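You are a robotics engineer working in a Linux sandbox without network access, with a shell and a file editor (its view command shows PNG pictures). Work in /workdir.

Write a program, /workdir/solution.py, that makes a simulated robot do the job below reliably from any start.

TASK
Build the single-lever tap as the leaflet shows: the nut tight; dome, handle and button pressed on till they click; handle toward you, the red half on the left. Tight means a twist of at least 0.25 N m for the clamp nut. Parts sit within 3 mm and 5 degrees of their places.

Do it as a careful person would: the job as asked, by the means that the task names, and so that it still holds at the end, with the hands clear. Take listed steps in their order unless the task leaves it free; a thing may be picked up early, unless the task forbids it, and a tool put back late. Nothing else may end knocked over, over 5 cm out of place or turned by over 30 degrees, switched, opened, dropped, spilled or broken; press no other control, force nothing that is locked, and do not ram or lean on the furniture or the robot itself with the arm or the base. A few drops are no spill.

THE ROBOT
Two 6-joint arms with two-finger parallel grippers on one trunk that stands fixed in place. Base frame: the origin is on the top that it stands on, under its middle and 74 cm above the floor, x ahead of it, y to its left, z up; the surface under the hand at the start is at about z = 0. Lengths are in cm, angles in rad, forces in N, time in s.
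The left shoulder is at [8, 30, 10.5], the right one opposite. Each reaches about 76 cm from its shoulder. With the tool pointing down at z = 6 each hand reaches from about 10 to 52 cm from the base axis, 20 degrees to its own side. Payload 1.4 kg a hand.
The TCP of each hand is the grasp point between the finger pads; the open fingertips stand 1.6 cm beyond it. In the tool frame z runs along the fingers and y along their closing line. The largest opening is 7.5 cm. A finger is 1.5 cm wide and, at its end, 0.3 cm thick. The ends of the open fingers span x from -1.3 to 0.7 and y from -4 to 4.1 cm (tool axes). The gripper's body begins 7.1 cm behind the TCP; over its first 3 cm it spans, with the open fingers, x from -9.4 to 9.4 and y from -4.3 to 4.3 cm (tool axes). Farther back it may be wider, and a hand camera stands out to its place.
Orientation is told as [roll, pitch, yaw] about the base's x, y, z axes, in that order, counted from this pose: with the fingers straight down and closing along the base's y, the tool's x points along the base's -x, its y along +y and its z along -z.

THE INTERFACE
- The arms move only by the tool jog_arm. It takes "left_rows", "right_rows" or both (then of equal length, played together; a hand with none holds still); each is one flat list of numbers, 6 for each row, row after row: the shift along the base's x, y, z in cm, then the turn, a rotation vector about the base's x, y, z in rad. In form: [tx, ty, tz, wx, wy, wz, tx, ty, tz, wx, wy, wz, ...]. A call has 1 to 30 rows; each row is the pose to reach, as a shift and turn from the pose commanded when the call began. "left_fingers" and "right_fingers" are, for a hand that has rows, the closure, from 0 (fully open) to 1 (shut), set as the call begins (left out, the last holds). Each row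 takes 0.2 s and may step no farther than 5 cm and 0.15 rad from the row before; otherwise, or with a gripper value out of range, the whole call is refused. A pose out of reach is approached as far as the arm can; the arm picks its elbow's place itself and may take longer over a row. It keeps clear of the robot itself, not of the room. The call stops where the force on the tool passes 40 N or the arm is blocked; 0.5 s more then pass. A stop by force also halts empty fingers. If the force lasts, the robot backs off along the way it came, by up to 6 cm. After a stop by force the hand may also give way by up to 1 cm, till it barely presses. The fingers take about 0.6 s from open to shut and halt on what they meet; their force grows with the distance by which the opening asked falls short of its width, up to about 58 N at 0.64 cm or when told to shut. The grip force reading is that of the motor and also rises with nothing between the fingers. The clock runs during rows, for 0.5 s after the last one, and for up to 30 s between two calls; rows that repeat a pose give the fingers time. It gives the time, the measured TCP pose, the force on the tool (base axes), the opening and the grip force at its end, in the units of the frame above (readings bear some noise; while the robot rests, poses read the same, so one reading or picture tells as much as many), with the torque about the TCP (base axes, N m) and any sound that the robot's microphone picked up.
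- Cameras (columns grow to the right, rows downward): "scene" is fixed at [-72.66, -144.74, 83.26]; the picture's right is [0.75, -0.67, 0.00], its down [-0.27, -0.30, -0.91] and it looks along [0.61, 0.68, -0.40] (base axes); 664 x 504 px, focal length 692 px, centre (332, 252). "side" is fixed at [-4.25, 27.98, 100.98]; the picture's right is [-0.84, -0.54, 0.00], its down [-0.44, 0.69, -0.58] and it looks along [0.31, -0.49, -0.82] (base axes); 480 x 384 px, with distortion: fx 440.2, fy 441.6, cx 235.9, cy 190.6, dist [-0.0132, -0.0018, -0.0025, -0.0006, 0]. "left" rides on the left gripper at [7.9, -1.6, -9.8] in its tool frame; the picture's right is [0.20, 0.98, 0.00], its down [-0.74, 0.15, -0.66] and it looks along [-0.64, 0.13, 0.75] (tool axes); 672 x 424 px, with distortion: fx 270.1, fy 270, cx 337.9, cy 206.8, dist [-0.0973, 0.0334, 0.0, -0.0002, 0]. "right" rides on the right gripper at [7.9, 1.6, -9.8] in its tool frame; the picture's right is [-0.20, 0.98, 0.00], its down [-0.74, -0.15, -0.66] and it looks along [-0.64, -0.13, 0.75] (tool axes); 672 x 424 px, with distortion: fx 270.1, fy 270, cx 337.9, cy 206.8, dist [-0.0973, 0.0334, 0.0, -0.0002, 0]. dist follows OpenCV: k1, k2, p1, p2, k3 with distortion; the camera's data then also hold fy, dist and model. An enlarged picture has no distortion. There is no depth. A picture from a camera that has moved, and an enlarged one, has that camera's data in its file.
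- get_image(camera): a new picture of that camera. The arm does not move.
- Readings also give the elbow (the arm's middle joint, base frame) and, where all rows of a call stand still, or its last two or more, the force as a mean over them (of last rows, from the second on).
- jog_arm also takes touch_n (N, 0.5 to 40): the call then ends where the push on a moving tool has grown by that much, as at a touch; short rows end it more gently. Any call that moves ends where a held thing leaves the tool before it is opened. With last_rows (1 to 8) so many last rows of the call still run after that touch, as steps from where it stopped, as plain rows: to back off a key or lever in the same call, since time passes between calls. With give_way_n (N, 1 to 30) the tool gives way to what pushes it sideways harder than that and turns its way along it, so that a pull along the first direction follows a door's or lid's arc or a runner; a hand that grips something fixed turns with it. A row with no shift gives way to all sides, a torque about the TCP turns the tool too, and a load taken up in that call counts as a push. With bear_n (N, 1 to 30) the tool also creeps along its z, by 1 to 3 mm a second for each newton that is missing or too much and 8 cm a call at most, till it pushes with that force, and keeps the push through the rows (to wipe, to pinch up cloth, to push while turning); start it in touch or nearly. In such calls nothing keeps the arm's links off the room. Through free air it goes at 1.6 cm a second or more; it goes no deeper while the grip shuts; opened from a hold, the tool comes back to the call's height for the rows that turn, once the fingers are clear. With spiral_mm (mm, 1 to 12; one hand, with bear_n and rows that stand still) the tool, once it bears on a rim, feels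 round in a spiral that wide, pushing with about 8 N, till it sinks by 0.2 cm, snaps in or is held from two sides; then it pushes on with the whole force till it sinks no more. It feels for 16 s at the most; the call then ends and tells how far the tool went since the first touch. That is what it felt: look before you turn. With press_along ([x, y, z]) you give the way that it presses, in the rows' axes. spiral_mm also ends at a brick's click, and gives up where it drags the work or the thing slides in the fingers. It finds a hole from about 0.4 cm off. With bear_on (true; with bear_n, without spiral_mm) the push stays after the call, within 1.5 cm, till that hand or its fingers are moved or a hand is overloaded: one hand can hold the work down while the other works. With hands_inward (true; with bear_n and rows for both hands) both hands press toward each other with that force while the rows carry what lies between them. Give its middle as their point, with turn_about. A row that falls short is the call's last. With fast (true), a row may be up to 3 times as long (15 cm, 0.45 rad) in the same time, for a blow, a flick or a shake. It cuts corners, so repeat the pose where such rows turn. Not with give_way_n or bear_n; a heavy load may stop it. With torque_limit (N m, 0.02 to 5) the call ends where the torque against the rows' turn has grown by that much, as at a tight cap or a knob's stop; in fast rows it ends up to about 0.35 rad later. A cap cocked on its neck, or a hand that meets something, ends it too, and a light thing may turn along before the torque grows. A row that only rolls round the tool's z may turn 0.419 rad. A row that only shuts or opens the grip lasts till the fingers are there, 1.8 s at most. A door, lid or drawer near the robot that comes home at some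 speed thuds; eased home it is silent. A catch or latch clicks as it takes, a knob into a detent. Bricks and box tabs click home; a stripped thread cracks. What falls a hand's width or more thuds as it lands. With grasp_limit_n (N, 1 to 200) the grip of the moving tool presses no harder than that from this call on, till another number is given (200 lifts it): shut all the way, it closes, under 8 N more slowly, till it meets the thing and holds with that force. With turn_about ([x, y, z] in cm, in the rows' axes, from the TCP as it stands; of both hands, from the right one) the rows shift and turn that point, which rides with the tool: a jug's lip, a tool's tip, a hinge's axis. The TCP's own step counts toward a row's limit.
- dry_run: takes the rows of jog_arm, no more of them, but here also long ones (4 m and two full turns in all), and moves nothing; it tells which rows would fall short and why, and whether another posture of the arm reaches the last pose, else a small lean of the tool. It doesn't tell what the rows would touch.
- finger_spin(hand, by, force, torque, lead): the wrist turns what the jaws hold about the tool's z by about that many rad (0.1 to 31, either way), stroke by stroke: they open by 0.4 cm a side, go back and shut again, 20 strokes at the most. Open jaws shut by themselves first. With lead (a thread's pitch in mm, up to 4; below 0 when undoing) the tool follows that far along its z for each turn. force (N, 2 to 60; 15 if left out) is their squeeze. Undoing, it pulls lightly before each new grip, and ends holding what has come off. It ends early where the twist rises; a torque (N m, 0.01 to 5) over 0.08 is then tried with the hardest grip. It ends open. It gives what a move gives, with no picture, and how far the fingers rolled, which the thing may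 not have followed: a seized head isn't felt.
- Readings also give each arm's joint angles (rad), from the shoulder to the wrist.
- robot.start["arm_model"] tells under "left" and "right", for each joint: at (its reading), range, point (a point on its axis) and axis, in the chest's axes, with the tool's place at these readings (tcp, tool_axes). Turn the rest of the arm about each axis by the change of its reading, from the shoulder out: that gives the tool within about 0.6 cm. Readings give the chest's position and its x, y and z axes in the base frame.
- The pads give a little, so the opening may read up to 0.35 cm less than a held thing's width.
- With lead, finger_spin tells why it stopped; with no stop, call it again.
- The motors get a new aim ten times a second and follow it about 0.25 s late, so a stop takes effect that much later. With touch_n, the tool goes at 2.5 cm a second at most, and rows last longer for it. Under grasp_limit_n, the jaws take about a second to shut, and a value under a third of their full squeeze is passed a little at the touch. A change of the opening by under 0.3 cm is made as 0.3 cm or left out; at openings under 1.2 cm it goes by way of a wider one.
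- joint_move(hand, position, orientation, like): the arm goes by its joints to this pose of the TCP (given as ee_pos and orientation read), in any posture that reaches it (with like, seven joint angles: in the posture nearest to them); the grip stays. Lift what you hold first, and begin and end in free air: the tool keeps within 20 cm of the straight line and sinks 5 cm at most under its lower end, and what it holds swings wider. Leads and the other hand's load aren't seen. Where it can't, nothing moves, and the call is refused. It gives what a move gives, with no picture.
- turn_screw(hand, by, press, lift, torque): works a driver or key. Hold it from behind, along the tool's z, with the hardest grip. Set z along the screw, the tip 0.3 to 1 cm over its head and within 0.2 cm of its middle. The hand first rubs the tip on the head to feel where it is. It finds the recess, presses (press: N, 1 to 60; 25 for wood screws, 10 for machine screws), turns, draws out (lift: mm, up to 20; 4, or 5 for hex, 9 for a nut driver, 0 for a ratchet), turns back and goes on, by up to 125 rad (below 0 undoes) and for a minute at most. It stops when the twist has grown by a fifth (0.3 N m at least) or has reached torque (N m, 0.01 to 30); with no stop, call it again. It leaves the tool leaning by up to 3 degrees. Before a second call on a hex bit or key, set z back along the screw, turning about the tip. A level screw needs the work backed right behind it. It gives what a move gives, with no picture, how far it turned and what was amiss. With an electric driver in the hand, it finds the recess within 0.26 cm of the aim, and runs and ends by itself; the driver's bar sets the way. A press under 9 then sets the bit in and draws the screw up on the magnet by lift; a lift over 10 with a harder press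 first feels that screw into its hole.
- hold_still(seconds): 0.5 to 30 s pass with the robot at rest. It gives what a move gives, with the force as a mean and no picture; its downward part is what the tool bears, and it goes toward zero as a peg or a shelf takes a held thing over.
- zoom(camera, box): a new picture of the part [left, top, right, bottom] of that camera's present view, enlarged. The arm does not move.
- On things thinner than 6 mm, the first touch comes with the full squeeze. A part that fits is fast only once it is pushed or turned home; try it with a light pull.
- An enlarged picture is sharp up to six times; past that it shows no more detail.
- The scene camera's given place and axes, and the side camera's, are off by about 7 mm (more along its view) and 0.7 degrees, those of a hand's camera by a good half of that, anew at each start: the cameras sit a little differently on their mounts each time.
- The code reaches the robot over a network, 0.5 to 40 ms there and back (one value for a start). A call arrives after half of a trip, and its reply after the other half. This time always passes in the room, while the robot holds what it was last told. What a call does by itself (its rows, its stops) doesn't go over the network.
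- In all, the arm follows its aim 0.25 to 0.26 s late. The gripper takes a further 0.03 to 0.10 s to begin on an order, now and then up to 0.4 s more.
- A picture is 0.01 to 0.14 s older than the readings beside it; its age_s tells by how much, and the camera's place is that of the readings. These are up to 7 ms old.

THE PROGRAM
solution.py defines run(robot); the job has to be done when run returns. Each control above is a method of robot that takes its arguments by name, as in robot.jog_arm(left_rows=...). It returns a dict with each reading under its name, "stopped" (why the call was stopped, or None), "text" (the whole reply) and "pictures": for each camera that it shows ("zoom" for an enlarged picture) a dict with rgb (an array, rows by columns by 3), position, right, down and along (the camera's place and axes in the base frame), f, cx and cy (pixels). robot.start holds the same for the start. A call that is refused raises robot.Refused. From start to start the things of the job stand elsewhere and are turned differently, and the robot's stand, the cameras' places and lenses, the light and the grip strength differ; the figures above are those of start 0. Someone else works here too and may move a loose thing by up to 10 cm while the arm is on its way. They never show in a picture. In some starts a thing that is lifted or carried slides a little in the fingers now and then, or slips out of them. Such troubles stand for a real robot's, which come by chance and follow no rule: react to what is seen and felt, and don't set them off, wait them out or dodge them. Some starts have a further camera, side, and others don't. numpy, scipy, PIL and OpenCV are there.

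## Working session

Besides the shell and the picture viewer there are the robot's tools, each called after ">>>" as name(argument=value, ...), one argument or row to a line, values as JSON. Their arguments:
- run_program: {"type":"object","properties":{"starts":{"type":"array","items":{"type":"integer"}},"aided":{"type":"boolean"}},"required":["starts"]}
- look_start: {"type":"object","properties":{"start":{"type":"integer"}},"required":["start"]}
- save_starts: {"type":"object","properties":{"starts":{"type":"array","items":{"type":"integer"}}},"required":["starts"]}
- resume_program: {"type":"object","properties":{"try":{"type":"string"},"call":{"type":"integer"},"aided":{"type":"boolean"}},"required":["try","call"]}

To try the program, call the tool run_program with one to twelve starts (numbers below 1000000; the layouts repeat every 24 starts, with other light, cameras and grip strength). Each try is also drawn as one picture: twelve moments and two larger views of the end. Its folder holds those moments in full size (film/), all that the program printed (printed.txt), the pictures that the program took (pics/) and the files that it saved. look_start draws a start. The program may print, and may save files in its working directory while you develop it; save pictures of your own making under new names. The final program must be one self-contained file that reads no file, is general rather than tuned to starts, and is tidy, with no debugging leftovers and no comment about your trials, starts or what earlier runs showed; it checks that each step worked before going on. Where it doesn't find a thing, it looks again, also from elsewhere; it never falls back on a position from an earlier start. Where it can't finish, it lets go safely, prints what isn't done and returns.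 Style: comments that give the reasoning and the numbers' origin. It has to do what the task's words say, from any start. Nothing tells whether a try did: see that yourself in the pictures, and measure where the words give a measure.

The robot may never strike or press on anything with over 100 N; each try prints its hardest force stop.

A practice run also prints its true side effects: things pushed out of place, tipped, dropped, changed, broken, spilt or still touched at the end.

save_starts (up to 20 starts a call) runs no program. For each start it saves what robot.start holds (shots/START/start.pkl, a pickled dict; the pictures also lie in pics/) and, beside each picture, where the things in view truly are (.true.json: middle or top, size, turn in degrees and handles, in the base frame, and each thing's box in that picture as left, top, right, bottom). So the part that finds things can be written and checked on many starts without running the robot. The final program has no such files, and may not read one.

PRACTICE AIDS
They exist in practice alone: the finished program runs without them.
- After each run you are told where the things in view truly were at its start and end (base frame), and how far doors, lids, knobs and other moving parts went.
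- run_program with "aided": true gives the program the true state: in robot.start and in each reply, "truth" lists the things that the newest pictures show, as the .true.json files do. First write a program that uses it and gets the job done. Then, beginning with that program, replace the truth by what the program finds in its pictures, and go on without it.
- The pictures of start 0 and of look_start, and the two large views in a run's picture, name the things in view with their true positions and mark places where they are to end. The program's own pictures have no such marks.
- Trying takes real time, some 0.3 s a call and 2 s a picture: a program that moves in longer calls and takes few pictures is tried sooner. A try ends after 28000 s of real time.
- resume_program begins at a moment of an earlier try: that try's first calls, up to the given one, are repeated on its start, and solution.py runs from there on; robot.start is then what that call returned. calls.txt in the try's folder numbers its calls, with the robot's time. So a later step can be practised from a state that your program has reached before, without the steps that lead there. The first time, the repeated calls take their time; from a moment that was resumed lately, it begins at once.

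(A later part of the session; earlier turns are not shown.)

```bash
cd /workdir && cat src/a_geom.py src/f_arm.py
```

```text
import functools
import itertools
import math

import cv2
import numpy as np
from scipy.spatial import cKDTree
from scipy.spatial.transform import Rotation

UP = np.array([0.0, 0.0, 1.0])
# Tool axes with the fingers straight down, as the robot's description gives them.
TOOL_DOWN = np.diag([-1.0, 1.0, -1.0])


# ---------------------------------------------------------------- rigid poses
def rot(v):
    return Rotation.from_rotvec(v).as_matrix()


def rotvec(R):
    return Rotation.from_matrix(R).as_rotvec()


def pose(R=None, p=(0, 0, 0)):
    T = np.eye(4)
    if R is not None:
        T[:3, :3] = R
    T[:3, 3] = p
    return T


def flat_pose(x, y, z=0.0, yaw=0.0):
    return pose(rot([0, 0, yaw]), (x, y, z))


def inv(T):
    return pose(T[:3, :3].T, -T[:3, :3].T @ T[:3, 3])


def apply(T, P):
    return np.asarray(P, float) @ T[:3, :3].T + T[:3, 3]


def shifted(T, d):
    return pose(T[:3, :3], T[:3, 3] + d)


def unit(v):
    v = np.asarray(v, float)
    return v / (np.linalg.norm(v, axis=-1, keepdims=True) + 1e-12)


def norm(v):
    return float(np.linalg.norm(v))


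def wrap(a):
    return (a + math.pi) % (2 * math.pi) - math.pi


def yaw_of(T):
    return math.atan2(T[1, 0] - T[0, 1], T[0, 0] + T[1, 1])


def tool_pose(p, yaw=0.0, lean=0.0):
    """Fingers down, then leant by `lean` so that they point along the heading `yaw`."""
    return pose(rot([0, 0, yaw]) @ rot([0, -lean, 0]) @ TOOL_DOWN, p)


def blend(A, B, t):
    return nudged(A, t * gap(B, A))


def gap(A, B):
    """The shift and the turn that lead from pose B to pose A."""
    return np.r_[A[:3, 3] - B[:3, 3], rotvec(A[:3, :3] @ B[:3, :3].T)]


def nudged(T, d):
    return pose(rot(d[3:]) @ T[:3, :3], T[:3, 3] + d[:3])


def tilt_of(T):
    return math.acos(np.clip(T[2, 2], -1, 1))


# ----------------------------------------------------------------- kinematics
class Kinematics:
    """Closed-form kinematics of one arm, with lengths taken from robot.start["arm_model"].

    Joints: base turn, shoulder, elbow, wrist pitch, wrist swing, roll. The last two axes
    meet in a point that stays in the arm's upright plane, which gives the closed form.
    """
    JOINTS = [0, 1, 3, 4, 5, 6]

    def __init__(self, model, chest):
        at = np.array(model["at"])[self.JOINTS]
        pts = np.array(model["point"])[self.JOINTS] + chest
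        axes = unit(np.array(model["axis"])[self.JOINTS])
        self.limits = np.array(model["range"])[self.JOINTS]
        tool = pose(Rotation.from_matrix(np.array(model["tool_axes"]).T).as_matrix(), np.add(model["tcp"], chest))
        self.base = pts[0, :2]
        self.sign = float(np.sign(axes[0, 2]))
        self.shoulder = np.array([norm(pts[1, :2] - self.base), pts[1, 2]])
        self.upper, self.fore = norm(pts[2] - pts[1]), norm(pts[3] - pts[2])
        fore = pts[3] - pts[2]
        self.fore_bend = at[1] + at[2] - math.atan2(norm(fore[:2]), fore[2])
        wrist = pts[5] + axes[5] * ((pts[4] - pts[5]) @ axes[5])
        self.link = norm(wrist - pts[3])
        self.wrist_in_tool = apply(inv(tool), wrist)

    def chain(self, q):
        """For joint angles (..., 6): the tool's pose, and the places of shoulder, elbow, wrist
        pitch, wrist centre and the swing motor's far end."""
        q0, q1, q2, q3, q4, q5 = np.moveaxis(np.asarray(q, float), -1, 0)[..., None]
        heading, swing, roll = self.sign * q0, self.sign * (math.pi / 2 - q4), self.sign * q5
        out = np.concatenate([np.cos(heading), np.sin(heading), 0 * heading], -1)

        def ray(angle):
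            return np.sin(angle) * out + np.cos(angle) * UP
        shoulder = np.append(self.base, self.shoulder[1]) + self.shoulder[0] * out
        elbow = shoulder + self.upper * ray(q1)
        wrist = elbow + self.fore * ray(q1 + q2 - self.fore_bend)
        link, x0 = ray(q1 + q2 + q3), ray(q1 + q2 + q3 + math.pi / 2)
        centre = wrist + self.link * link
        z = np.cos(swing) * link + np.sin(swing) * np.cross(UP, out)
        x = np.cos(roll) * x0 + np.sin(roll) * np.cross(z, x0)
        T = np.zeros(z.shape[:-1] + (4, 4))
        T[..., :3, :3] = np.stack([x, np.cross(z, x), z], -1)
        T[..., :3, 3], T[..., 3, 3] = centre - T[..., :3, :3] @ self.wrist_in_tool, 1
        return T, np.stack([shoulder, elbow, wrist, centre, centre - 7 * x0], -2)

    def forward(self, q):
        return self.chain(q)[0]

    def jacobian(self, q):
        """Shift (cm) and turn of the tool for each radian of each joint."""
        T = self.forward(q + 1e-5 * np.eye(7, 6))
        return np.array([gap(A, T[6]) for A in T[:6]]).T / 1e-5

    def weight_torques(self, q):
        """What the arm's own weight (kg, rough figures for an arm of this size) asks of each joint."""
        T, points = self.chain(q + 1e-5 * np.eye(7, 6))
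        energy = 0.0981 * (points[:, :4, 2] @ [0.65, 1.15, 0.7, 0.65] + 0.7 * (T[:, 2] @ [-3, 0, -9, 1]))
        return (energy[6] - energy[:6]) / 1e-5

    def inverse(self, T):
        """Elbow-up joint angles for poses (..., 4, 4), and their least distance from a limit."""
        R, s = T[..., :3, :3], self.sign
        w = T[..., :3, 3] + R @ self.wrist_in_tool
        d = w[..., :2] - self.base
        heading = np.arctan2(d[..., 1], d[..., 0])
        out = np.stack([np.cos(heading), np.sin(heading), 0 * heading], -1)
        side = np.stack([-np.sin(heading), np.cos(heading), 0 * heading], -1)
        z = R[..., :, 2]
        swing = np.arcsin(np.clip((z * side).sum(-1), -1, 1))
        pitch = np.arctan2((z * out).sum(-1), z[..., 2]) % (2 * math.pi)
        r = np.hypot(d[..., 0], d[..., 1]) - self.link * np.sin(pitch) - self.shoulder[0]
        h = w[..., 2] - self.link * np.cos(pitch) - self.shoulder[1]
        c = (r * r + h * h - self.upper ** 2 - self.fore ** 2) / (2 * self.upper * self.fore)
        bend = np.arccos(np.clip(c, -1, 1))
        q1 = np.arctan2(r, h) - np.arctan2(self.fore * np.sin(bend), self.upper + self.fore * np.cos(bend))
        q2 = bend + self.fore_bend
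        x0 = np.cos(pitch)[..., None] * out - np.sin(pitch)[..., None] * UP
        roll = np.arctan2((R[..., :, 0] * np.cross(z, x0)).sum(-1), (R[..., :, 0] * x0).sum(-1))
        q = np.stack([s * heading, q1, q2, pitch - q1 - q2, math.pi / 2 - s * swing, s * roll], -1)
        margin = np.minimum(q - self.limits[:, 0], self.limits[:, 1] - q).min(-1)
        # A stretched elbow is a limit too: there the tool can't be moved outward.
        return q, np.minimum(margin, np.where(c < 1, bend - 0.3, 0.7 - c))
# -------------------------------------------------------------------- the arms
class Setback(Exception):
    """A step went wrong in a way that a fresh look and another try may mend."""


# The motors act as springs (N m a radian): their readings against the force, on pressing the table.
STIFFNESS = np.array([80.0, 80.0, 80.0, 10.0, 10.0, 10.0])
# A tremor of about twice each joint's friction (rad) lets the joints come to rest on their aim.
TREMOR = np.array([0.011, 0.012, 0.012, 0.02, 0.014, 0.016])
FULL_OPENING = 7.5


class Calibration:
    """A Kalman filter for how far each hand truly lies from its readings, and for the tap's place.

    For each arm: 6 joint offsets, 4 sags under its own weight, a lasting error of the camera's
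    mount (6) and an error that holds only near the present posture (6).
    """
    SIZE = 22
    LOCAL = np.array([0.07] * 3 + [0.004] * 3)

    def __init__(self):
        self.x = np.r_[np.tile(np.r_[np.zeros(6), 1e-3, 1.5e-3, 8e-3, 7e-3, np.zeros(12)], 2), 0, 0, 0]
        deviation = np.r_[0.012, [0.02] * 5, 1e-3, 1.5e-3, 7e-3, 5e-3, [0.07] * 3, [0.006] * 3, self.LOCAL]
        self.P = np.diag(np.r_[deviation, deviation, 1, 1, 1] ** 2)

    def tap_pose(self, x=None):
        px, py, yaw = (self.x if x is None else x)[-3:]
        return flat_pose(px, py, 0, yaw)

    def set_tap(self, arm, T):
        """Enters the tap where an arm sees it, so that its place shares that arm's errors."""
        share = -self.sensitivity(arm, T, False)[[0, 1, 5], :-3]
        self.x[-3:] = T[0, 3], T[1, 3], yaw_of(T)
        self.P[-3:, :-3] = share @ self.P[:-3, :-3]
        self.P[:-3, -3:] = self.P[-3:, :-3].T
        self.P[-3:, -3:] = self.P[-3:, :-3] @ share.T + np.diag([0.3, 0.3, 0.02]) ** 2

    def fade(self, arm, moved):
        """The local error is forgotten as the joints move on; any move may take up some play."""
        keep, part = 0.85 * math.exp(-moved / 0.4), slice(arm.offset + 16, arm.offset + 22)
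        self.x[part] *= keep
        self.P[part] *= keep
        self.P[:, part] *= keep
        self.P[part, part] += np.diag(self.LOCAL ** 2) * (1 - keep ** 2)

    def sensitivity(self, arm, T, on_tap):
        """How the pose that a thing at T seems to have changes with each number of the filter."""
        q, J = arm.read_angles(), np.zeros((6, len(self.x)))
        now, in_tap = arm.true_pose(q), inv(self.tap_pose()) @ T
        for k in [*range(arm.offset, arm.offset + self.SIZE), *((-3, -2, -1) if on_tap else ())]:
            x = self.x.copy()
            x[k] += 1e-6
            J[:, k] = gap(now @ inv(arm.true_pose(q, x)) @ (self.tap_pose(x) @ in_tap if on_tap else T), T) / 1e-6
        return J

    def update(self, J, S, seen, covariance):
        """Takes in a fit that began with covariance S, moved by `seen` and ended with `covariance`."""
        gain = self.P @ J.T @ np.linalg.inv(S)
        self.x += gain @ seen
        self.P -= gain @ (S - covariance) @ gain.T
        self.P = (self.P + self.P.T) / 2


class Arm:
    """One arm. Its methods take and give true poses; the calibration turns them into commands."""

    def __init__(self, cell, name):
        self.cell, self.name, start = cell, name, cell.robot.start
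        self.side = 1 if name == "left" else -1
        self.offset = Calibration.SIZE * (name == "right")
        self.kin = Kinematics(start["arm_model"][name], np.array(start["chest position"]))
        self.lens = start["pictures"][name]
        self.aim = self.read_pose()
        self.held, self.in_hand, self.held_width = None, None, 0.0
        # The camera's place in tool axes as described; fit_mount corrects it.
        s = self.side
        axes = np.array([[0.203 * s, 0.979, 0], [-0.738, 0.153 * s, -0.657], [-0.643, 0.133 * s, 0.754]])
        self.mount = pose(Rotation.from_matrix(axes.T).as_matrix(), (7.9, -1.63 * s, -9.77))

    # ---- readings
    def reading(self, key):
        return self.cell.readings[f"{self.name}_{key}"]

    def read_pose(self):
        return pose(Rotation.from_euler("xyz", self.reading("orientation")).as_matrix() @ TOOL_DOWN,
                    self.reading("ee_pos"))

    def read_angles(self):
        return self.kin.inverse(self.read_pose())[0]

    @property
    def opening(self):
        return self.reading("opening")

    def errors(self, q, x=None):
        """The joints' offsets at this posture, and the error left in tool axes."""
        x = (self.cell.calibration.x if x is None else x)[self.offset:self.offset + Calibration.SIZE]
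        return x[:6] + np.r_[0, x[6:10], 0] * self.kin.weight_torques(q), nudged(np.eye(4), x[10:16] + x[16:22])

    def true_pose(self, q=None, x=None):
        q = self.read_angles() if q is None else q
        offsets, rest = self.errors(q, x)
        return self.kin.forward(q + offsets) @ rest

    def angles(self, T, force=0.0):
        """The joint command that brings the tool truly to T, and presses straight down there."""
        offsets, rest = self.errors(self.kin.inverse(T)[0])
        q = self.kin.inverse(T @ inv(rest))[0] - offsets
        if force:
            # The push acts along the axis of the held part, or else through the tool point.
            lever = np.zeros(3) if self.held is None else T[:3, :3] @ self.in_hand[:3, 3] / 100
            J = self.kin.jacobian(q)
            q = q + (J[:3].T @ (-force * UP) / 100 + J[3:].T @ np.cross(lever, -force * UP)) / STIFFNESS
        return q

    def wrench(self):
        """The force (N) and torque (N m) that the tool exerts, by how far the joints are wound up."""
        q = self.read_angles()
        J = self.kin.jacobian(q) / np.array([[100, 100, 100, 1, 1, 1]]).T
        return np.linalg.solve(J.T, STIFFNESS * (self.kin.inverse(self.aim)[0] - q))

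    # ---- moves
    def run(self, commands, opening=None):
        """Plays joint commands as rows. Any stop, by force or for a lost part, is a setback."""
        limits = self.kin.limits
        poses, before = [self.aim], self.read_angles()
        for T in self.kin.forward(np.clip(commands, limits[:, 0] + 0.005, limits[:, 1] - 0.005)):
            last, d = poses[-1], gap(T, poses[-1])
            count = math.ceil(max(norm(d[:3]) / 4.8, norm(d[3:]) / 0.14, 1e-9))
            poses += [nudged(last, d * k / count) for k in range(1, count + 1)]
        poses, stopped = poses[1:], None
        fingers = {} if opening is None else {f"{self.name}_fingers": float(np.clip(1 - opening / FULL_OPENING, 0, 1))}
        while poses and not stopped:
            now, poses = poses[:30], poses[30:]
            rows = np.concatenate([gap(T, self.aim) for T in now]).tolist()
            stopped = self.cell.call("jog_arm", **{f"{self.name}_rows": rows}, **fingers)["stopped"]
            self.aim = self.read_pose() if stopped else now[-1]
        self.cell.calibration.fade(self, norm(self.read_angles() - before))
        if stopped:
            raise Setback(stopped)

    def tremble(self, commands, strength, fading):
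        """Plays joint commands with a tremor that fades over the last rows. Its offsets swap their
        sign each row, and are so combined that the tool point hardly moves."""
        signs = np.array(list(itertools.product((1, -1), repeat=6))) * TREMOR
        quiet = signs[np.linalg.norm(signs @ self.kin.jacobian(commands[-1])[:3].T, axis=1).argmin()]
        left = np.arange(len(commands))[::-1]
        self.run(commands + np.outer(strength * np.minimum(left / fading, 1) * (-1) ** left, quiet))

    def line_commands(self, T, speed):
        start = self.true_pose(self.kin.inverse(self.aim)[0])
        d = gap(T, start)
        # 0.2 s a row; a turn counts as the way of a point 15 cm off.
        count = math.ceil(max(norm(d[:3]), 15 * norm(d[3:])) / (0.2 * speed) + 0.5)
        return [self.angles(nudged(start, d * t)) for t in eased(count)]

    def line(self, T, speed=5.0):
        self.tremble(self.line_commands(T, speed), 0.7, 2)

    def steady(self, T, speed=4.0):
        """Goes straight to T and comes to rest there in spite of friction; gives how far it is off."""
        commands = self.line_commands(T, speed)
        self.tremble(commands + commands[-1:] * 9, 1.0, 9)
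        return gap(self.true_pose(), T)

    def take_up_load(self):
        """In free air, what a tremor leaves of the way is sag: from now on the commands make up for it."""
        self.aim = self.read_pose()

    def settle(self, T, tolerance):
        for attempt in range(3):
            off = self.steady(T)
            if norm(off[:3]) < tolerance and norm(off[3:]) < tolerance / 10:
                return
            if attempt and norm(off[:3]) > 1.0:
                raise Setback("the hand doesn't get to its place")
            self.take_up_load()

    def set_opening(self, opening):
        self.run([self.kin.inverse(self.aim)[0]] * 4, opening)

    # ---- pictures
    def look(self, at=None, radius=None):
        """A picture of the hand's camera: all of it, or enlarged round a ball at `at`."""
        T = self.true_pose()
        if at is None:
            picture = self.cell.call("get_image", camera=self.name)["pictures"][self.name]
        else:
            box = zoom_box(self.lens, apply(inv(T @ self.mount), at), radius)
            picture = self.cell.call("zoom", camera=self.name, box=box)["pictures"]["zoom"]
        view = View(picture, T @ self.mount)
        other = self.cell.other(self)
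        rods = MAST + arm_rods(other.kin, other.read_angles())
        robot = Shape(*(rod(a, b, r + 1) for a, b, r in rods),
                      *(moved(piece, other.true_pose()) for piece in hand_pieces(other.opening, 1)))
        view.blockers = [(Shape(*hand_pieces(self.opening, 0.12)), inv(self.mount)), (robot, inv(view.T))]
        return view

    def fit_mount(self, picture):
        """Finds where the camera sits on this start from the fingers that it sees; gives the score."""
        view = View(picture, self.mount)
        fingers = Shape(*(finger(self.opening, side, count=6) for side in (1, -1)))
        fingers.creased[:] = False
        best = Fit(np.eye(4))
        for depth in (0, -0.4, 0.4, -0.8, 0.8):
            T = best_slide(view, fingers, pose(p=depth * self.mount[:3, 2]), 20).T
            fit = refine([view], fingers, T, spread(0.35, 0.004), (6, 4, 3, 2, 2), prior=np.eye(4))
            best = max(best, fit, key=lambda f: f.score)
        if best.score > 0.6:
            self.mount = inv(best.T) @ self.mount
        return best.score


def eased(count):
    """Shares of a way for `count` rows, with a gentle start and end."""
    pace = np.minimum(np.minimum(np.arange(1, count + 1), np.arange(count, 0, -1)) / 2.5, 1)
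    return np.cumsum(pace) / pace.sum()


def zoom_box(lens, C, radius):
    """The part of a camera's picture that holds a ball at C (camera axes); six times is its limit."""
    height, width = lens["rgb"].shape[:2]
    x = C[:2] / max(C[2], 1.0)
    k1, k2 = (0, 0) if lens.get("dist") is None else lens["dist"][:2]
    r2 = min(x @ x, 1.5)
    uv = np.array([lens["cx"], lens["cy"]]) + lens["f"] * x * (1 + k1 * r2 + k2 * r2 * r2)
    half = np.clip(lens["f"] * radius / max(C[2], 1.0), height / 12, height / 2 - 1) * np.array([width / height, 1])
    uv = np.clip(uv, half, (width, height) - half)
    return np.r_[uv - half, uv + half].tolist()
```

```bash
cd /workdir && cat src/k_handle.py src/l_fit.py
```

```text
# ---------------------------------------------------------- taking and leaving
# A part on the tap has about 1 mm of play round the axis; its height and its turn are in question.
ON_TAP = spread((0.06, 0.06, 0.4), 0.025, 0.15)
# The fingers let go this much wider than the part.
LETTING_GO = 1.4


def middle_of(cell, thing):
    return apply(cell.pose_of(thing), shape_of(thing.kind).middle)


def go_to_view(cell, arm, thing, near, whim):
    """Moves to a posture close to the angles `near` from which the camera sees a thing well.

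    A loose thing is seen steeply and with all that lies round it, with the fingers 10 cm over the
    table. A part on the tap is seen closer and more from the side, which shows its height.
    """
    closest, slant = (20, 0.9) if thing in cell.stack else (26, 0.55)
    point = middle_of(cell, thing)
    bearing = math.atan2(*(point[:2] - arm.kin.base)[::-1])
    poses = []
    for turn, lean in itertools.product(np.arange(-6, 7) * 0.3, (-0.15, 0.1, 0.35, 0.6)):
        T = tool_pose(point, bearing + turn, lean)
        # The picture's upper half is free of the fingers.
        poses += [shifted(T, point - apply(T @ arm.mount, (closest + farther) * unit((0, row, 1))))
                  for row in (-0.45, -0.2) for farther in (0, 4, 9, 15)]
    q, margin = arm.kin.inverse(np.array(poses))
    rays = (np.array(poses) @ arm.mount)[:, :3, 3] - point
    sight_lines = point + unit(rays)[:, None] * np.array([4, 6, 8, 11, 14, 18])[:, None]
    cost = (0.6 * np.linalg.norm(q - near, axis=1) + 0.1 * np.linalg.norm(rays, axis=1)
            + 1.5 * np.abs(np.arccos(unit(rays)[:, 2]) - slant) + whim * cell.chance.random(len(q))
            + 2 * ramp(cell.space(but=thing).distance(sight_lines).min(1), 1.5, -0.5))
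    gaps = room(arm, q, hand_balls(FULL_OPENING), cell.space(arm))
    cost = np.where((margin > 0.05) & (gaps > 2), cost + 0.5 * np.maximum(4 - gaps, 0), np.inf)
    if cost.min() == np.inf:
        raise Setback(f"no place from which to see the {thing.kind}")
    travel(arm, q[cost.argmin()], FULL_OPENING)


def inspect(cell, arm, thing, guesses=()):
    """Measures how a part sits on the tap, also trying `guesses` in the tap's axes; tells whether it shows."""
    shape = shape_of(thing.kind)
    view = arm.look(middle_of(cell, thing), max(shape.radius + 1.5, 6 if guesses else 4.5))
    cell.measure_tap(arm, view, but=thing)
    tap, others = cell.tap_shapes(but=thing)
    poses = [cell.tap @ T for T in (cell.stack[thing], *guesses)]
    fit = search(view, shape, poses, cell.doubt(arm, poses[0], ON_TAP, True), [(tap, cell.tap), *others], keep=4)
    if fit.score < 0.5 or fit.count < 40:
        return False
    T = cell.learn(arm, view, fit, ON_TAP, True)
    cell.stack[thing] = inv(cell.tap) @ T
    return True


def locate(cell, arm, thing):
    """Finds a part's exact pose from where the hand is; gives by how many cm it was off."""
    before = middle_of(cell, thing)
    if thing in cell.stack:
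        if not inspect(cell, arm, thing):
            raise Setback(f"the {thing.kind} doesn't show on the tap")
    else:
        shift, others = max(thing.blur / 2, 0.8), [(shape_of(kind, 24), T) for kind, T in cell.standing(thing)]
        fit = examine(cell, arm, thing.kind, at_rest(thing.kind, thing.T), others, shift)
        if fit.score < 0.55 or fit.count < 60:
            thing.quality = 0.0
            thing.refuted.append(thing.T[:3, 3])
            raise Setback(f"the {thing.kind} isn't where it was")
        # A fit that is far from its guess tells of a moved part, not of the arm's errors.
        thing.T = cell.learn(arm, fit.view, fit, freedom_of(thing.kind, shift)) if fit.surprise < 30 else fit.T
        thing.quality, thing.blur = max(thing.quality, fit.score), blur(cell, arm, thing.T)
    return norm(middle_of(cell, thing) - before)


def look_over(cell, arm, thing, near, whim):
    """Looks at a part and its neighbours from a safe height; tells whether it lay where it was thought to."""
    park(cell.other(arm))
    go_to_view(cell, arm, thing, near, whim)
    before = middle_of(cell, thing)
    scan(cell, arm)
    if norm(middle_of(cell, thing) - before) > 4:
        return False
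    locate(cell, arm, thing)
    return True


def grip(cell, plan):
    """Takes a last look from over the part and shuts the fingers on it; False if it has moved."""
    arm, thing = plan.arm, plan.thing
    park(cell.other(arm))
    travel(arm, shifted(cell.pose_of(thing) @ plan.grasp, HOVER * UP), plan.opening)
    for _ in range(3):
        arm.steady(shifted(cell.pose_of(thing) @ plan.grasp, HOVER * UP))
        arm.take_up_load()
        off = locate(cell, arm, thing)
        if off > 1.5:
            return False
        if off < 0.4:
            break
    T = cell.pose_of(thing) @ plan.grasp
    arm.settle(shifted(T, 3 * UP), 0.15)
    for _ in range(3):
        off = arm.steady(T)
        # The arm gives 7 N for each cm that it is held up, so this is a touch of 2.5 N.
        if off[2] > 0.35:
            arm.line(shifted(T, HOVER * UP))
            raise Setback(f"the fingers met something on their way to the {thing.kind}")
        if norm(off[:3]) < 0.12:
            break
        arm.take_up_load()
    arm.set_opening(0)
    # The pads give by up to 0.35 cm.
    if not plan.width - 0.5 < arm.opening < plan.width + 0.15:
        arm.set_opening(plan.opening)
        arm.line(shifted(T, HOVER * UP))
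        raise Setback(f"the fingers didn't shut on the {thing.kind}")
    arm.held, arm.held_width, thing.quality = thing, arm.opening, 1.0
    arm.in_hand = inv(arm.true_pose()) @ cell.pose_of(thing)
    # The fingers draw the part to their middle.
    arm.in_hand[1, 3] -= apply(arm.in_hand, plan.grasp[:3, 3])[1]
    cell.stack.pop(thing, None)
    return True


def take(cell, planner, whim):
    """Grips a part as `planner` tells, planning anew after each look; gives the plan that it followed."""
    looked = set()
    for _ in range(7):
        plan = planner()
        arm, thing = plan.arm, plan.thing
        if (arm, thing) not in looked:
            near = arm.angles(cell.pose_of(thing) @ plan.grasp) if plan.cost < math.inf else arm.read_angles()
            if look_over(cell, arm, thing, near, whim):
                looked.add((arm, thing))
        elif plan.cost == math.inf:
            raise Setback(f"no hand can get at the {thing.kind}")
        elif grip(cell, plan):
            return plan
    raise Setback(f"the {thing.kind} doesn't stay in its place")


def look_in_hand(cell, arm):
    shape = shape_of(arm.held.kind)
    cell.measure_held(arm, arm.look(apply(arm.true_pose() @ arm.in_hand, shape.middle), shape.radius + 1.5))


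def lift(cell, arm):
    # The spout has to come off its peg, and its weight makes the arm sag by 1 cm.
    arm.steady(shifted(arm.true_pose(), (HOVER + 2 * (arm.held.kind == "spout")) * UP))
    arm.take_up_load()
    look_in_hand(cell, arm)


def let_go(cell, arm, on_tap=None):
    """Opens the hand and draws it up. The part is left on the table, or at the pose `on_tap`."""
    thing, tool = arm.held, arm.true_pose()
    arm.set_opening(arm.held_width + LETTING_GO + 0.15)
    arm.held, rise = None, HOVER
    if on_tap is None:
        thing.T, thing.blur = at_rest(thing.kind, tool @ arm.in_hand), 2.0
    else:
        cell.stack[thing] = on_tap
        if norm(tool[:2, 3] - cell.tap[:2, 3]) < 2:
            rise = max(stack_top(cell) + 1.5 + TIP - tool[2, 3], 3)
    if abs(tool[2, 1]) > 0.2:
        # One finger is partly under the part, so the hand first draws back along the fingers.
        tool = tool @ pose(p=(0, 0, -2))
        arm.line(tool)
    arm.line(shifted(tool, rise * UP))


def put_down(cell, arm, wish=None):
    """Sets the held part on a free spot of the table: on the one wished for, if the hand can get there."""
    thing = arm.held
    poses = placements(cell, thing)
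    poses = poses if wish is None else np.concatenate([[wish], poses])
    # Fingertips that reach below the part keep it a little over the table.
    drops = np.array([0, 0.4, 0.8])
    poses = raised(poses, drops)
    cost = pose_cost(arm, poses @ inv(arm.in_hand), (0, HOVER), hand_balls(arm.held_width + 1),
                     planning_space(cell, arm, thing), least=0.05)
    cost += 5 * drops[:, None] + 0.5 * cell.chance.random(cost.shape)
    cost[:, :1] -= 10 * (wish is not None)
    if not np.isfinite(cost).any():
        raise Setback(f"no place to put the {thing.kind} down")
    T = poses[np.unravel_index(cost.argmin(), cost.shape)]
    travel(arm, shifted(T @ inv(arm.in_hand), HOVER * UP))
    look_in_hand(cell, arm)
    arm.settle(shifted(T @ inv(arm.in_hand), 2.5 * UP), 0.2)
    # The table is where the hand stays behind its command.
    for height in np.arange(0.8, -1.8, -0.5):
        if arm.steady(shifted(T @ inv(arm.in_hand), height * UP))[2] > 0.3:
            break
    let_go(cell, arm)
# ------------------------------------------------------------ work on the tap
class Fitting:
    """Leads a held part along the tap's axis. Heights are those of its underside over the table."""

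    def __init__(self, cell, step, plan):
        self.cell, self.step, self.arm, self.target = cell, step, plan.arm, plan.target
        self.clicks = cell.clicks

    def goal(self, z, turn=0.0):
        return self.cell.tap @ flat_pose(0, 0, z - self.target[2, 3], turn) @ self.target

    def tool_at(self, z, turn=0.0):
        return self.goal(z, turn) @ inv(self.arm.in_hand)

    @property
    def place(self):
        return self.arm.true_pose() @ self.arm.in_hand

    @property
    def height(self):
        return self.place[2, 3]

    def cost_at(self, tool, opening, least):
        return pose_cost(self.arm, tool, (0,), hand_balls(opening), self.cell.space(self.arm), least)

    def see(self, below=0.5, radius=4.5):
        """One picture shows both the part and the tap, so the arm's errors drop out between them."""
        view = self.arm.look(self.cell.tap[:3, 3] + (self.height - below) * UP, radius)
        self.cell.measure_held(self.arm, view)
        self.cell.measure_tap(self.arm, view)

    def play(self, heights, forces=0.0, turns=0.0, tremor=0.8):
        """Plays rows of heights, downward forces and turns; gives the height at which the part ends."""
        commands = [self.arm.angles(self.tool_at(z, turn), force)
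                    for z, force, turn in np.broadcast(heights, forces, turns)]
        self.arm.tremble(commands + commands[-1:] * 2, tremor, 4)
        return self.height

    def align(self, z, tolerance):
        """Brings the part onto the axis at a height. The fits have 0.8 to 1 mm of play."""
        for _ in range(5):
            off = gap(self.place, self.goal(z))
            if norm(off[:2]) < tolerance and abs(off[2]) < 0.2 and norm(off[3:5]) < 0.012 and abs(off[5]) < 0.02:
                return
            self.arm.steady(self.tool_at(z))
            self.arm.take_up_load()
            self.see()

    def approach(self):
        """Carries the part over the tap, as high as the arm can, till the camera has shown where it is."""
        top, entry = stack_top(self.cell), self.step.part.entry
        for above in (4, 3, 2.2, 1.5):
            if self.arm.kin.inverse(self.tool_at(top + above))[1] > 0.06:
                break
        travel(self.arm, self.tool_at(top + above))
        # The board's edges in the wider picture tell how the tap is turned.
        self.see(below=top / 2, radius=10)
        self.arm.steady(self.tool_at(top + 1.5))
        self.arm.take_up_load()
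        self.see()
        way = np.array([self.tool_at(z) for z in (max(self.step.seat, LOWEST), entry)])
        if not np.isfinite(self.cost_at(way, self.arm.held_width + 0.8, -0.15)).all():
            raise Setback(f"the {self.step.kind} has slid too far in the fingers")
        if top > entry + 0.1:
            self.align(top + 0.5, 0.15)

    def slide_on(self, edge):
        """Feels the part over an edge with 4 N and leads it down; where it hangs, it is aligned anew."""
        halt = self.step.halt
        for _ in range(5):
            self.align(edge + 0.4, 0.07)
            z = self.play(np.r_[np.linspace(self.height, edge - 0.1, 5), [edge - 0.1] * 6],
                          np.r_[[0] * 5, 1, 2, 3, 4, 4, 4])
            while halt + 0.1 < z < edge - 0.35:
                # A stretch of 1.5 cm can't press harder than about 10 N.
                edge, z = z, self.play(np.linspace(z, max(z - 1.5, halt), 5))
            if z < halt + 0.25:
                return
            self.see()
            edge = self.height
        raise Setback(f"the {self.step.kind} doesn't slide on")

    def press(self):
        """Pushes harder till the click is heard. Without one, a pull of 5 N tells whether the part holds."""
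        step = self.step
        # The arm stops by itself at 40 N.
        for force in np.linspace(0.6 * step.part.click, min(1.3 * step.part.click + 10, 36), 5):
            self.play([step.halt] * 3, force, tremor=0.5)
            if self.cell.clicks > self.clicks:
                break
        pressed = self.play(step.seat, np.linspace(force, 0, 4), tremor=0.5)
        step.secured = self.cell.clicks > self.clicks
        if not step.secured:
            step.secured = self.play(step.seat, [-2, -5, -5, -5], tremor=0.5) < pressed + 0.45
            self.play(step.seat, [0, 3, 3, 0], tremor=0.5)

    def stroke(self, z, turn, end, twists):
        """Turns the nut clockwise till `end` or till it is tight; gives where it ended, and whether tight.

        The joints' friction shows in the twist, so only what it has beyond its usual value counts.
        Tight is then 0.45 N m, well over the 0.25 asked for, or 0.3 for long where the pads slip.
        """
        beyond = [0.0]
        while turn > end:
            # Near the end the twist grows by 2.3 N m a radian.
            start, turn = turn, max(turn - (0.24 if beyond[-1] < 0.18 else 0.07), end)
            self.play(z, 4.0, [(start + turn) / 2, turn], tremor=0)
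            twists.append(self.arm.reading("wrist_torque")[2])
            beyond.append(twists[-1] - np.clip(np.median(twists), 0, 0.3))
            if min(beyond[-2:]) > 0.45 or min(beyond[-8:]) > 0.3:
                return turn, True
        return turn, False

    def tighten(self):
        """Screws the nut down stroke by stroke. It is tight when two grips in a row find it so."""
        step, arm = self.step, self.arm
        z, wide = (step.seat + step.halt) / 2, step.part.width + LETTING_GO
        turns = np.arange(-11, 12) * 0.2
        barred = turns[self.cost_at(np.array([self.tool_at(z, turn) for turn in turns]), wide, 0.25) > 2.5]
        end, start = barred[barred < -0.5].max(initial=-2.2) + 0.2, barred[barred > 0.5].min(initial=2.2) - 0.2
        turn, twists, was_tight, turned = 0.0, [], False, 0.0
        # The thread takes three turns, and its start may be up to one turn away.
        while turned < 6 * 2 * math.pi:
            before = turn
            turn, tight = self.stroke(z, turn, end, twists)
            self.play(z, 0.0, [turn], tremor=0)
            if tight and was_tight:
                step.secured = True
                return
            was_tight, turned = tight, turned + before - turn
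            arm.set_opening(wide)
            back = min(start, max(end + 1.2, 0.4)) if tight else start
            self.play(z, 0.0, np.linspace(turn, back, int(abs(back - turn) / 0.12) + 3), tremor=0.6)
            turn = back
            arm.set_opening(0)
            if abs(arm.opening - arm.held_width) > 0.4:
                raise Setback("the fingers didn't shut on the nut")
        raise Setback("the nut doesn't get tight")

    def finish(self):
        """Brings home a part that has slid on, and lets go of it."""
        step = self.step
        if step.kind == "nut":
            self.tighten()
        elif step.part.click:
            self.press()
        elif step.halt <= step.seat:
            self.play(step.halt, [2, 4, 6, 6, 6, 3, 0])
        let_go(self.cell, self.arm, step.home(yaw_of(self.target)))

    def swivel(self):
        turn = wrap(yaw_of(inv(self.goal(self.height)) @ self.place))
        self.play(self.height, 0.0, np.r_[np.linspace(turn, 0, int(abs(turn) / 0.05) + 2), [0] * 4])
        let_go(self.cell, self.arm, self.target)
```

```bash
cd /workdir && cat src/m_steps.py src/z_run.py src/g_cell.py
```

```text
# ------------------------------------------------------------------ the steps
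def recover(cell):
    """Empties the hands after a setback, and notes where the part has got to."""
    for arm in cell.arms:
        if arm.held is None:
            continue
        thing, T = arm.held, arm.true_pose() @ arm.in_hand
        on_tap, lost = inv(cell.tap) @ T, arm.opening < arm.held_width - 0.8
        over_tap = norm(on_tap[:2, 3]) < 2.5
        if over_tap and on_tap[2, 3] < PARTS[thing.kind].entry - 0.3:
            arm.line(arm.true_pose())
            let_go(cell, arm, on_tap)
        elif lost:
            arm.held, thing.quality, thing.blur = None, 0.0, 5.0
            thing.T = flat_pose(T[0, 3], T[1, 3], 0, yaw_of(T)) @ SET_DOWN[thing.kind][0]
            if over_tap:
                cell.stack[thing] = flat_pose(0, 0, PARTS[thing.kind].entry, yaw_of(on_tap))
            arm.line(shifted(arm.true_pose(), 2 * UP))
        else:
            if over_tap:
                arm.line(shifted(arm.true_pose(), max(stack_top(cell) + 1.5 - T[2, 3], 0) * UP))
            look_in_hand(cell, arm)
            put_down(cell, arm)


def look_at_tap(cell, step, guesses):
    """Measures a part on the tap with the hand that is nearer, from up to three places."""
    arm = min(cell.arms, key=lambda a: norm(a.true_pose()[:2, 3] - cell.tap[:2, 3]) + norm(a.kin.base - cell.tap[:2, 3]))
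    for attempt in range(3):
        go_to_view(cell, arm, step.thing, arm.read_angles(), 2.0 * attempt + 0.5 * step.setbacks)
        if inspect(cell, arm, step.thing, guesses):
            return True
    return False


def sits_home(cell, step):
    """Looks whether a part is down and level. The task allows 3 mm and 5 degrees."""
    thing = step.thing
    yaw = yaw_of(cell.stack[thing])
    guesses = [shifted(step.home(yaw), rise * UP) for rise in np.arange(0, step.part.entry - step.seat + 0.5, 0.7)]
    if not look_at_tap(cell, step, guesses) and not thing.sure:
        # It fell over the tap, but not onto it.
        del cell.stack[thing]
        return False
    T = cell.stack[thing]
    if T[2, 3] > step.seat + 0.27 or tilt_of(inv(step.home(yaw_of(T))) @ T) > 0.08:
        return False
    cell.stack[thing], thing.quality = step.home(yaw_of(T)), 1.0
    return True


def swivel(cell, step, yaw):
    plan = take(cell, lambda: plan_on_tap(cell, step, step.home(yaw), swivel=True), 0.5 * step.setbacks)
    Fitting(cell, step, plan).swivel()


def straighten(cell, step):
    """Looks whether the spout or the handle points to the front, within half of what the task allows,
    and swivels it there if not."""
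    yaw = yaw_of(cell.stack[step.thing])
    if not look_at_tap(cell, step, [step.home(yaw + turn) for turn in np.arange(-5, 6) * 0.12]):
        raise Setback(f"the {step.kind} doesn't show on the tap")
    yaw = yaw_of(cell.stack[step.thing])
    cell.stack[step.thing] = step.home(yaw)
    if abs(yaw) > 0.044:
        swivel(cell, step, 0.0)
    return abs(yaw) <= 0.044


def best_plan(cell, step):
    """The cheapest way onto the tap for any part of the step's kind; looks for one if none is known."""
    things = [thing for thing in cell.things if thing.kind == step.kind and thing not in cell.stack]
    if all(thing.quality < 0.5 for thing in things):
        survey(cell, [min(things, key=lambda thing: thing.T is None)], 12)
    plans = [plan_fitting(cell, thing, step) for thing in things if thing.quality >= 0.5]
    if not plans:
        raise Setback(f"the {step.kind} isn't to be found")
    return min(plans, key=lambda plan: plan.cost)


def make_room(cell, step):
    """Swivels the spout aside where it makes a part hard to get at."""
    spout, plan = cell.step_for("spout"), best_plan(cell, step)
    if spout.thing not in cell.stack or plan.cost < 4.5:
        return
    now, gains = cell.stack[spout.thing], {}
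    for yaw in (0.0, -0.45, 0.45, -0.9, 0.9):
        if plan_on_tap(cell, spout, spout.home(yaw), swivel=True).cost < math.inf:
            cell.stack[spout.thing] = spout.home(yaw)
            gains[yaw] = min(plan.cost, 50) - plan_fitting(cell, plan.thing, step).cost - abs(yaw)
            cell.stack[spout.thing] = now
    if max(gains.values(), default=0) > 1.5:
        swivel(cell, spout, max(gains, key=gains.get))


def advance(cell, step):
    """Brings a step one move nearer to its end; tells whether it is done."""
    # The button turns with the handle, so it goes on in line with that.
    yaw = yaw_of(cell.stack[cell.step_for("handle").thing]) if step.kind == "button" else 0.0
    if step.thing in cell.stack:
        if sits_home(cell, step) and step.secured:
            return True
        if step.thing in cell.stack:
            target = step.home(yaw if step.part.keyed else yaw_of(cell.stack[step.thing]))
            fitting = Fitting(cell, step, take(cell, lambda: plan_on_tap(cell, step, target, swivel=False),
                                               0.5 * step.setbacks))
            if fitting.height > step.halt + 0.25:
                fitting.slide_on(fitting.height)
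            fitting.finish()
        return False
    make_room(cell, step)
    plan = take(cell, lambda: best_plan(cell, step), 0.5 * step.setbacks)
    step.thing = plan.thing
    lift(cell, plan.arm)
    if plan.final:
        plan.target = flat_pose(0, 0, 0, yaw) @ plan.target
        fitting = Fitting(cell, step, plan)
        fitting.approach()
        fitting.slide_on(step.part.entry)
        fitting.finish()
    else:
        put_down(cell, plan.arm, plan.target)
    return False


def persist(cell, step, action):
    """Repeats an action till it reports success, and mends what goes wrong on the way."""
    step.setbacks = 0
    for _ in range(14):
        try:
            recover(cell)
            if action(cell, step):
                return True
        except Setback as setback:
            print(f"{step.kind}: {setback}")
            step.setbacks += 1
            if step.setbacks == 8:
                break
    return False
def build(cell):
    """Does the job; gives what isn't done."""
    wake_up(cell)
    survey(cell, cell.things, 12)
    if not cell.tap_found or not cell.leaflet.sure:
        return ["the tap's body or the leaflet, which tells its front, wasn't found; nothing is built"]
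    spout, handle = cell.step_for("spout"), cell.step_for("handle")
    for number, step in enumerate(cell.steps):
        if step is handle:
            # Later the lever is in the way of a hand that swivels the spout.
            persist(cell, spout, straighten)
        if not persist(cell, step, advance):
            return [f"the {later.kind} isn't fitted" for later in cell.steps[number:]]
        if step is handle:
            persist(cell, handle, straighten)
    return [f"the {step.kind} doesn't point to the front" for step in (spout, handle)
            if not persist(cell, step, straighten)]


def withdraw(cell):
    """Puts down whatever is still held, and takes both hands away from the work."""
    for _ in range(3):
        try:
            recover(cell)
            for arm in cell.arms:
                park(arm)
            return
        except Setback as setback:
            print(f"withdrawing: {setback}")


def run(robot):
    cell = Cell(robot)
    try:
        undone = build(cell)
    except Setback as setback:
        undone = [f"the work couldn't begin: {setback}"]
    withdraw(cell)
    print("Not done: " + "; ".join(undone) + "." if undone else "The tap is built.")
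# ------------------------------------------------------------- the workplace
CLAMPED = spread(0.005, 0.0005)


class Thing:
    """Something on the table. T is its pose when last seen, `quality` how well that is borne out, and
    `blur` by how many cm it may be off. `refuted` lists where a close look didn't find it."""
    # Right fits in enlarged pictures score about 0.7 to 0.95, wrong ones up to 0.6.
    SURE = 0.68

    def __init__(self, kind):
        self.kind, self.T, self.quality, self.blur, self.refuted = kind, None, 0.0, math.inf, []

    @property
    def sure(self):
        return self.quality >= self.SURE


class Cell:
    """The robot and what it knows of its surroundings."""

    def __init__(self, robot):
        self.robot, self.readings = robot, robot.start
        self.calibration = Calibration()
        self.arms = [Arm(self, name) for name in ("left", "right")]
        self.things = [Thing(kind) for kind in [*SOLIDS, "glide ring"] if kind != "tap"]
        self.leaflet = next(thing for thing in self.things if thing.kind == "leaflet")
        self.tap_found = False
        self.walls, self.clicks, self.chance = [], 0, np.random.default_rng(0)
        self.steps = [Step(*row) for row in STEPS]
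        self.stack = {}  # the parts that are on the tap, with their poses in its axes

    def call(self, name, **arguments):
        try:
            reply = getattr(self.robot, name)(**arguments)
        except self.robot.Refused as refusal:
            raise Setback(f"{name} was refused: {refusal}") from None
        if "left_ee_pos" in reply:
            self.readings = reply
        heard = [line for line in reply["text"].splitlines() if line.startswith("heard")]
        self.clicks += any("snap" in line or "click" in line for line in heard)
        return reply

    @property
    def tap(self):
        return self.calibration.tap_pose()

    def other(self, arm):
        return self.arms[arm is self.arms[0]]

    def step_for(self, kind):
        return next(step for step in self.steps if step.kind == kind)

    def pose_of(self, thing):
        return self.tap @ self.stack[thing] if thing in self.stack else thing.T

    def loose(self, but=None):
        taken = [but, *(arm.held for arm in self.arms), *self.stack]
        return [thing for thing in self.things if thing.T is not None and thing not in taken]

    def standing(self, but=None):
        """(kind, pose) of all that stands on the table."""
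        fitted = [(thing.kind, self.tap @ T) for thing, T in self.stack.items() if thing is not but]
        return [("tap", self.tap)] * self.tap_found + fitted + [(thing.kind, thing.T) for thing in self.loose(but)]

    def space(self, arm=None, but=None, other_at=None):
        """What an arm must keep clear of, the other arm included: where it is, or at the angles `other_at`."""
        solids = [s for kind, T in self.standing(but) for s in solids_at(kind, T)] + self.walls
        rods = list(MAST)
        if arm:
            other = self.other(arm)
            q = other.read_angles() if other_at is None else other_at
            rods += arm_rods(other.kin, q)
            solids.append(cuboid((-10.5, -7.5, -10), (2.5, 7.5, 2.6), other.true_pose(q)))
        return Space(solids + [capsule(a, b, r + 1.5) for a, b, r in rods])

    def tap_shapes(self, but=None):
        """The tap as far as it is built: one shape for all that is round its axis or fixed, and the
        (shape, pose) of tube, stem and lever, which may swivel and so tell nothing of its place."""
        parts = [(pieces_of(thing.kind, 48), T) for thing, T in self.stack.items() if thing is not but]
        return (Shape(*pieces_of("tap", 48), *(moved(pieces[0], T) for pieces, T in parts)),
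                [(Shape(*pieces[1:]), self.tap @ T) for pieces, T in parts if pieces[1:]])

    # ---- measuring with a hand's camera
    def doubt(self, arm, T, freedom, on_tap=False):
        """Covariance of where a thing at T may seem to be: the arm's errors and its own freedom."""
        J = self.calibration.sensitivity(arm, T, on_tap)
        return J @ self.calibration.P @ J.T + freedom

    def learn(self, arm, view, fit, freedom, on_tap=False):
        """Corrects the calibration by the fit of a standing thing; gives its pose in the new frame."""
        in_camera, tap = inv(view.T) @ fit.T, self.tap
        J = self.calibration.sensitivity(arm, fit.prior, on_tap)
        self.calibration.update(J, J @ self.calibration.P @ J.T + freedom, gap(fit.T, fit.prior), fit.covariance)
        # Loose things were placed by pictures that held the tap too, so they keep their places beside it.
        for thing in self.loose():
            thing.T = self.tap @ inv(tap) @ thing.T
        view.T = arm.true_pose() @ arm.mount
        return view.T @ in_camera

    def measure_tap(self, arm, view, but=None):
        shape, others = self.tap_shapes(but)
        others += [(shape_of(arm.held.kind), arm.true_pose() @ arm.in_hand)] if arm.held else []
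        others += [(shape_of(but.kind), self.tap @ self.stack[but])] if but else []
        fit = search(view, shape, [self.tap], self.doubt(arm, self.tap, CLAMPED, True), others)
        if fit.score > 0.5 and fit.count >= 40 and fit.surprise < 40:
            self.learn(arm, view, fit, CLAMPED, True)

    def measure_held(self, arm, view):
        """Fits the held part. Between the pads it can shift, and turn about their closing line;
        if it doesn't fit well where it was, it may have slid and is looked for five times as far."""
        tool = arm.true_pose()
        T = tool @ arm.in_hand
        to_world = np.kron(np.eye(2), tool[:3, :3])
        to_world[:3, 3:] = np.cross(tool[:3, :3].T, T[:3, 3] - apply(tool, (0, 0, 1))).T

        def fit_within(scale, pivots):
            in_tool = np.diag(np.array([0.15 * scale, 0.03, 0.15 * scale, 0.01, 0.035 * scale, 0.015]) ** 2)
            covariance = to_world @ in_tool @ to_world.T + spread(0.02, 0.003, 0.03, T[:3, 2])
            poses = [nudged(T, to_world[:, 4] * pivot) for pivot in pivots]
            return search(view, shape_of(arm.held.kind), poses, covariance)
        fit = fit_within(1, [0])
        if fit.score < 0.75:
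            fit = max(fit, fit_within(5, np.arange(-3, 4) * 0.12), key=lambda f: f.score + 0.05 * (f is fit))
        if fit.score > 0.5 and fit.count >= 40:
            arm.in_hand = inv(tool) @ fit.T


# ------------------------------------------------------------ ways for an arm
def room(arm, q, balls, space):
    """The least gap between the arm at joint angles (..., 6) and anything else."""
    T, points = arm.kin.chain(q)
    hand = carried(T, balls)
    every = np.concatenate([hand, link_balls(points)], -2)
    # The table's height is known better than the place of any thing, hence the 0.25 cm.
    table = (every[..., 2] - every[..., 3]).min(-1) + 0.25
    return np.minimum(np.minimum(space.clearance(every), table), own_clearance(arm.kin, points, hand))


def arm_balls(arm):
    balls = hand_balls(arm.opening)
    return balls if arm.held is None else np.concatenate([balls, part_balls(arm.held.kind, arm.in_hand)])


def tucked(arm, heading):
    """Joint angles with the hand drawn in high over the arm's foot; the heading counts toward the other arm."""
    q = arm.kin.inverse(tool_pose((arm.kin.base[0] + 17, arm.kin.base[1], 22), 0, 0.3))[0]
    return np.r_[heading, q[1:]]


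def path_through(arm, corners, pace):
    """Joint angles along a broken line, `pace` cm apart as measured at the tool and the wrist."""
    fine = np.concatenate([np.linspace(a, b, 12, endpoint=False) for a, b in zip(corners, corners[1:])]
                          + [[corners[-1]]])
    T, points = arm.kin.chain(fine)
    steps = np.maximum.reduce([np.linalg.norm(np.diff(T[:, :3, 3], axis=0), axis=1),
                               np.linalg.norm(np.diff(points[:, 3], axis=0), axis=1),
                               25 * np.abs(np.diff(fine, axis=0)).max(1)])
    way = np.r_[0, np.cumsum(steps + 1e-9)]
    at = way[-1] * eased(math.ceil(way[-1] / pace) + 3)
    return np.stack([np.interp(at, way, fine[:, j]) for j in range(6)], 1), way[-1]


def find_way(arm, goal):
    """Corners of a way in joint space to the angles `goal`: straight, or over raised and drawn-in postures."""
    start, space, balls = arm.read_angles(), arm.cell.space(arm), arm_balls(arm)
    ends = room(arm, np.array([start, goal]), balls, space)

    def via(q, rise, draw):
        q = q - rise * np.eye(6)[1]
        return np.clip(q + draw * (np.r_[tucked(arm, q[0])[:5], q[5]] - q), *arm.kin.limits.T)

    def cost(corners):
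        path, length = path_through(arm, corners, 2.0)
        gaps = room(arm, path, balls, space)
        if gaps.min() < min(0.6, ends.min() - 0.05):
            return math.inf
        # The soft arm trails and cuts corners by up to 2 cm, so narrower places count against a way.
        return length + 6 * (np.maximum(3.0 - gaps, 0) ** 2).sum()

    ways = [[start, goal]] + [[start, via(start, rise, draw), via(goal, rise, draw), goal]
                              for rise in (0.1, 0.22, 0.4, 0.65) for draw in (0, 0.5, 1)]
    ways += [[start, via(start, rise, 0), via(start, rise, 1), via(goal, rise, 1), via(goal, rise, 0), goal]
             for rise in (0.15, 0.4)]
    costs = [cost(way) for way in ways]
    chance = arm.cell.chance
    while min(costs) == math.inf and len(ways) < 400:
        middle = [via(q + chance.normal(0, 0.25, 6), *chance.uniform(0, (0.7, 1))) for q in (start, goal)]
        ways.append([start, *middle, goal])
        costs.append(cost(ways[-1]))
    if min(costs) == math.inf:
        raise Setback("no free way for the arm")
    return ways[int(np.argmin(costs))]


def travel(arm, goal, opening=None):
    """Moves through free air to a true tool pose, or to joint angles."""
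    goal = arm.angles(goal) if np.ndim(goal) == 2 else goal
    corners = [arm.kin.inverse(arm.aim)[0], *find_way(arm, goal)[1:]]
    # 3.2 cm a row is 16 cm a second.
    arm.run(path_through(arm, corners, 3.2)[0], opening)


def parked(arm):
    """Joint angles with an arm drawn in and turned away from the middle, as far as there is room."""
    candidates = np.array([tucked(arm, a) for a in (-1.1, -0.8, -0.5, -0.2, -1.4, 0, 0.3, 0.6)])
    return candidates[np.minimum(room(arm, candidates, hand_balls(FULL_OPENING), arm.cell.space()), 4).argmax()]


def park(arm):
    goal = parked(arm)
    if np.abs(goal - arm.read_angles()).max() > 0.1:
        travel(arm, goal)
```

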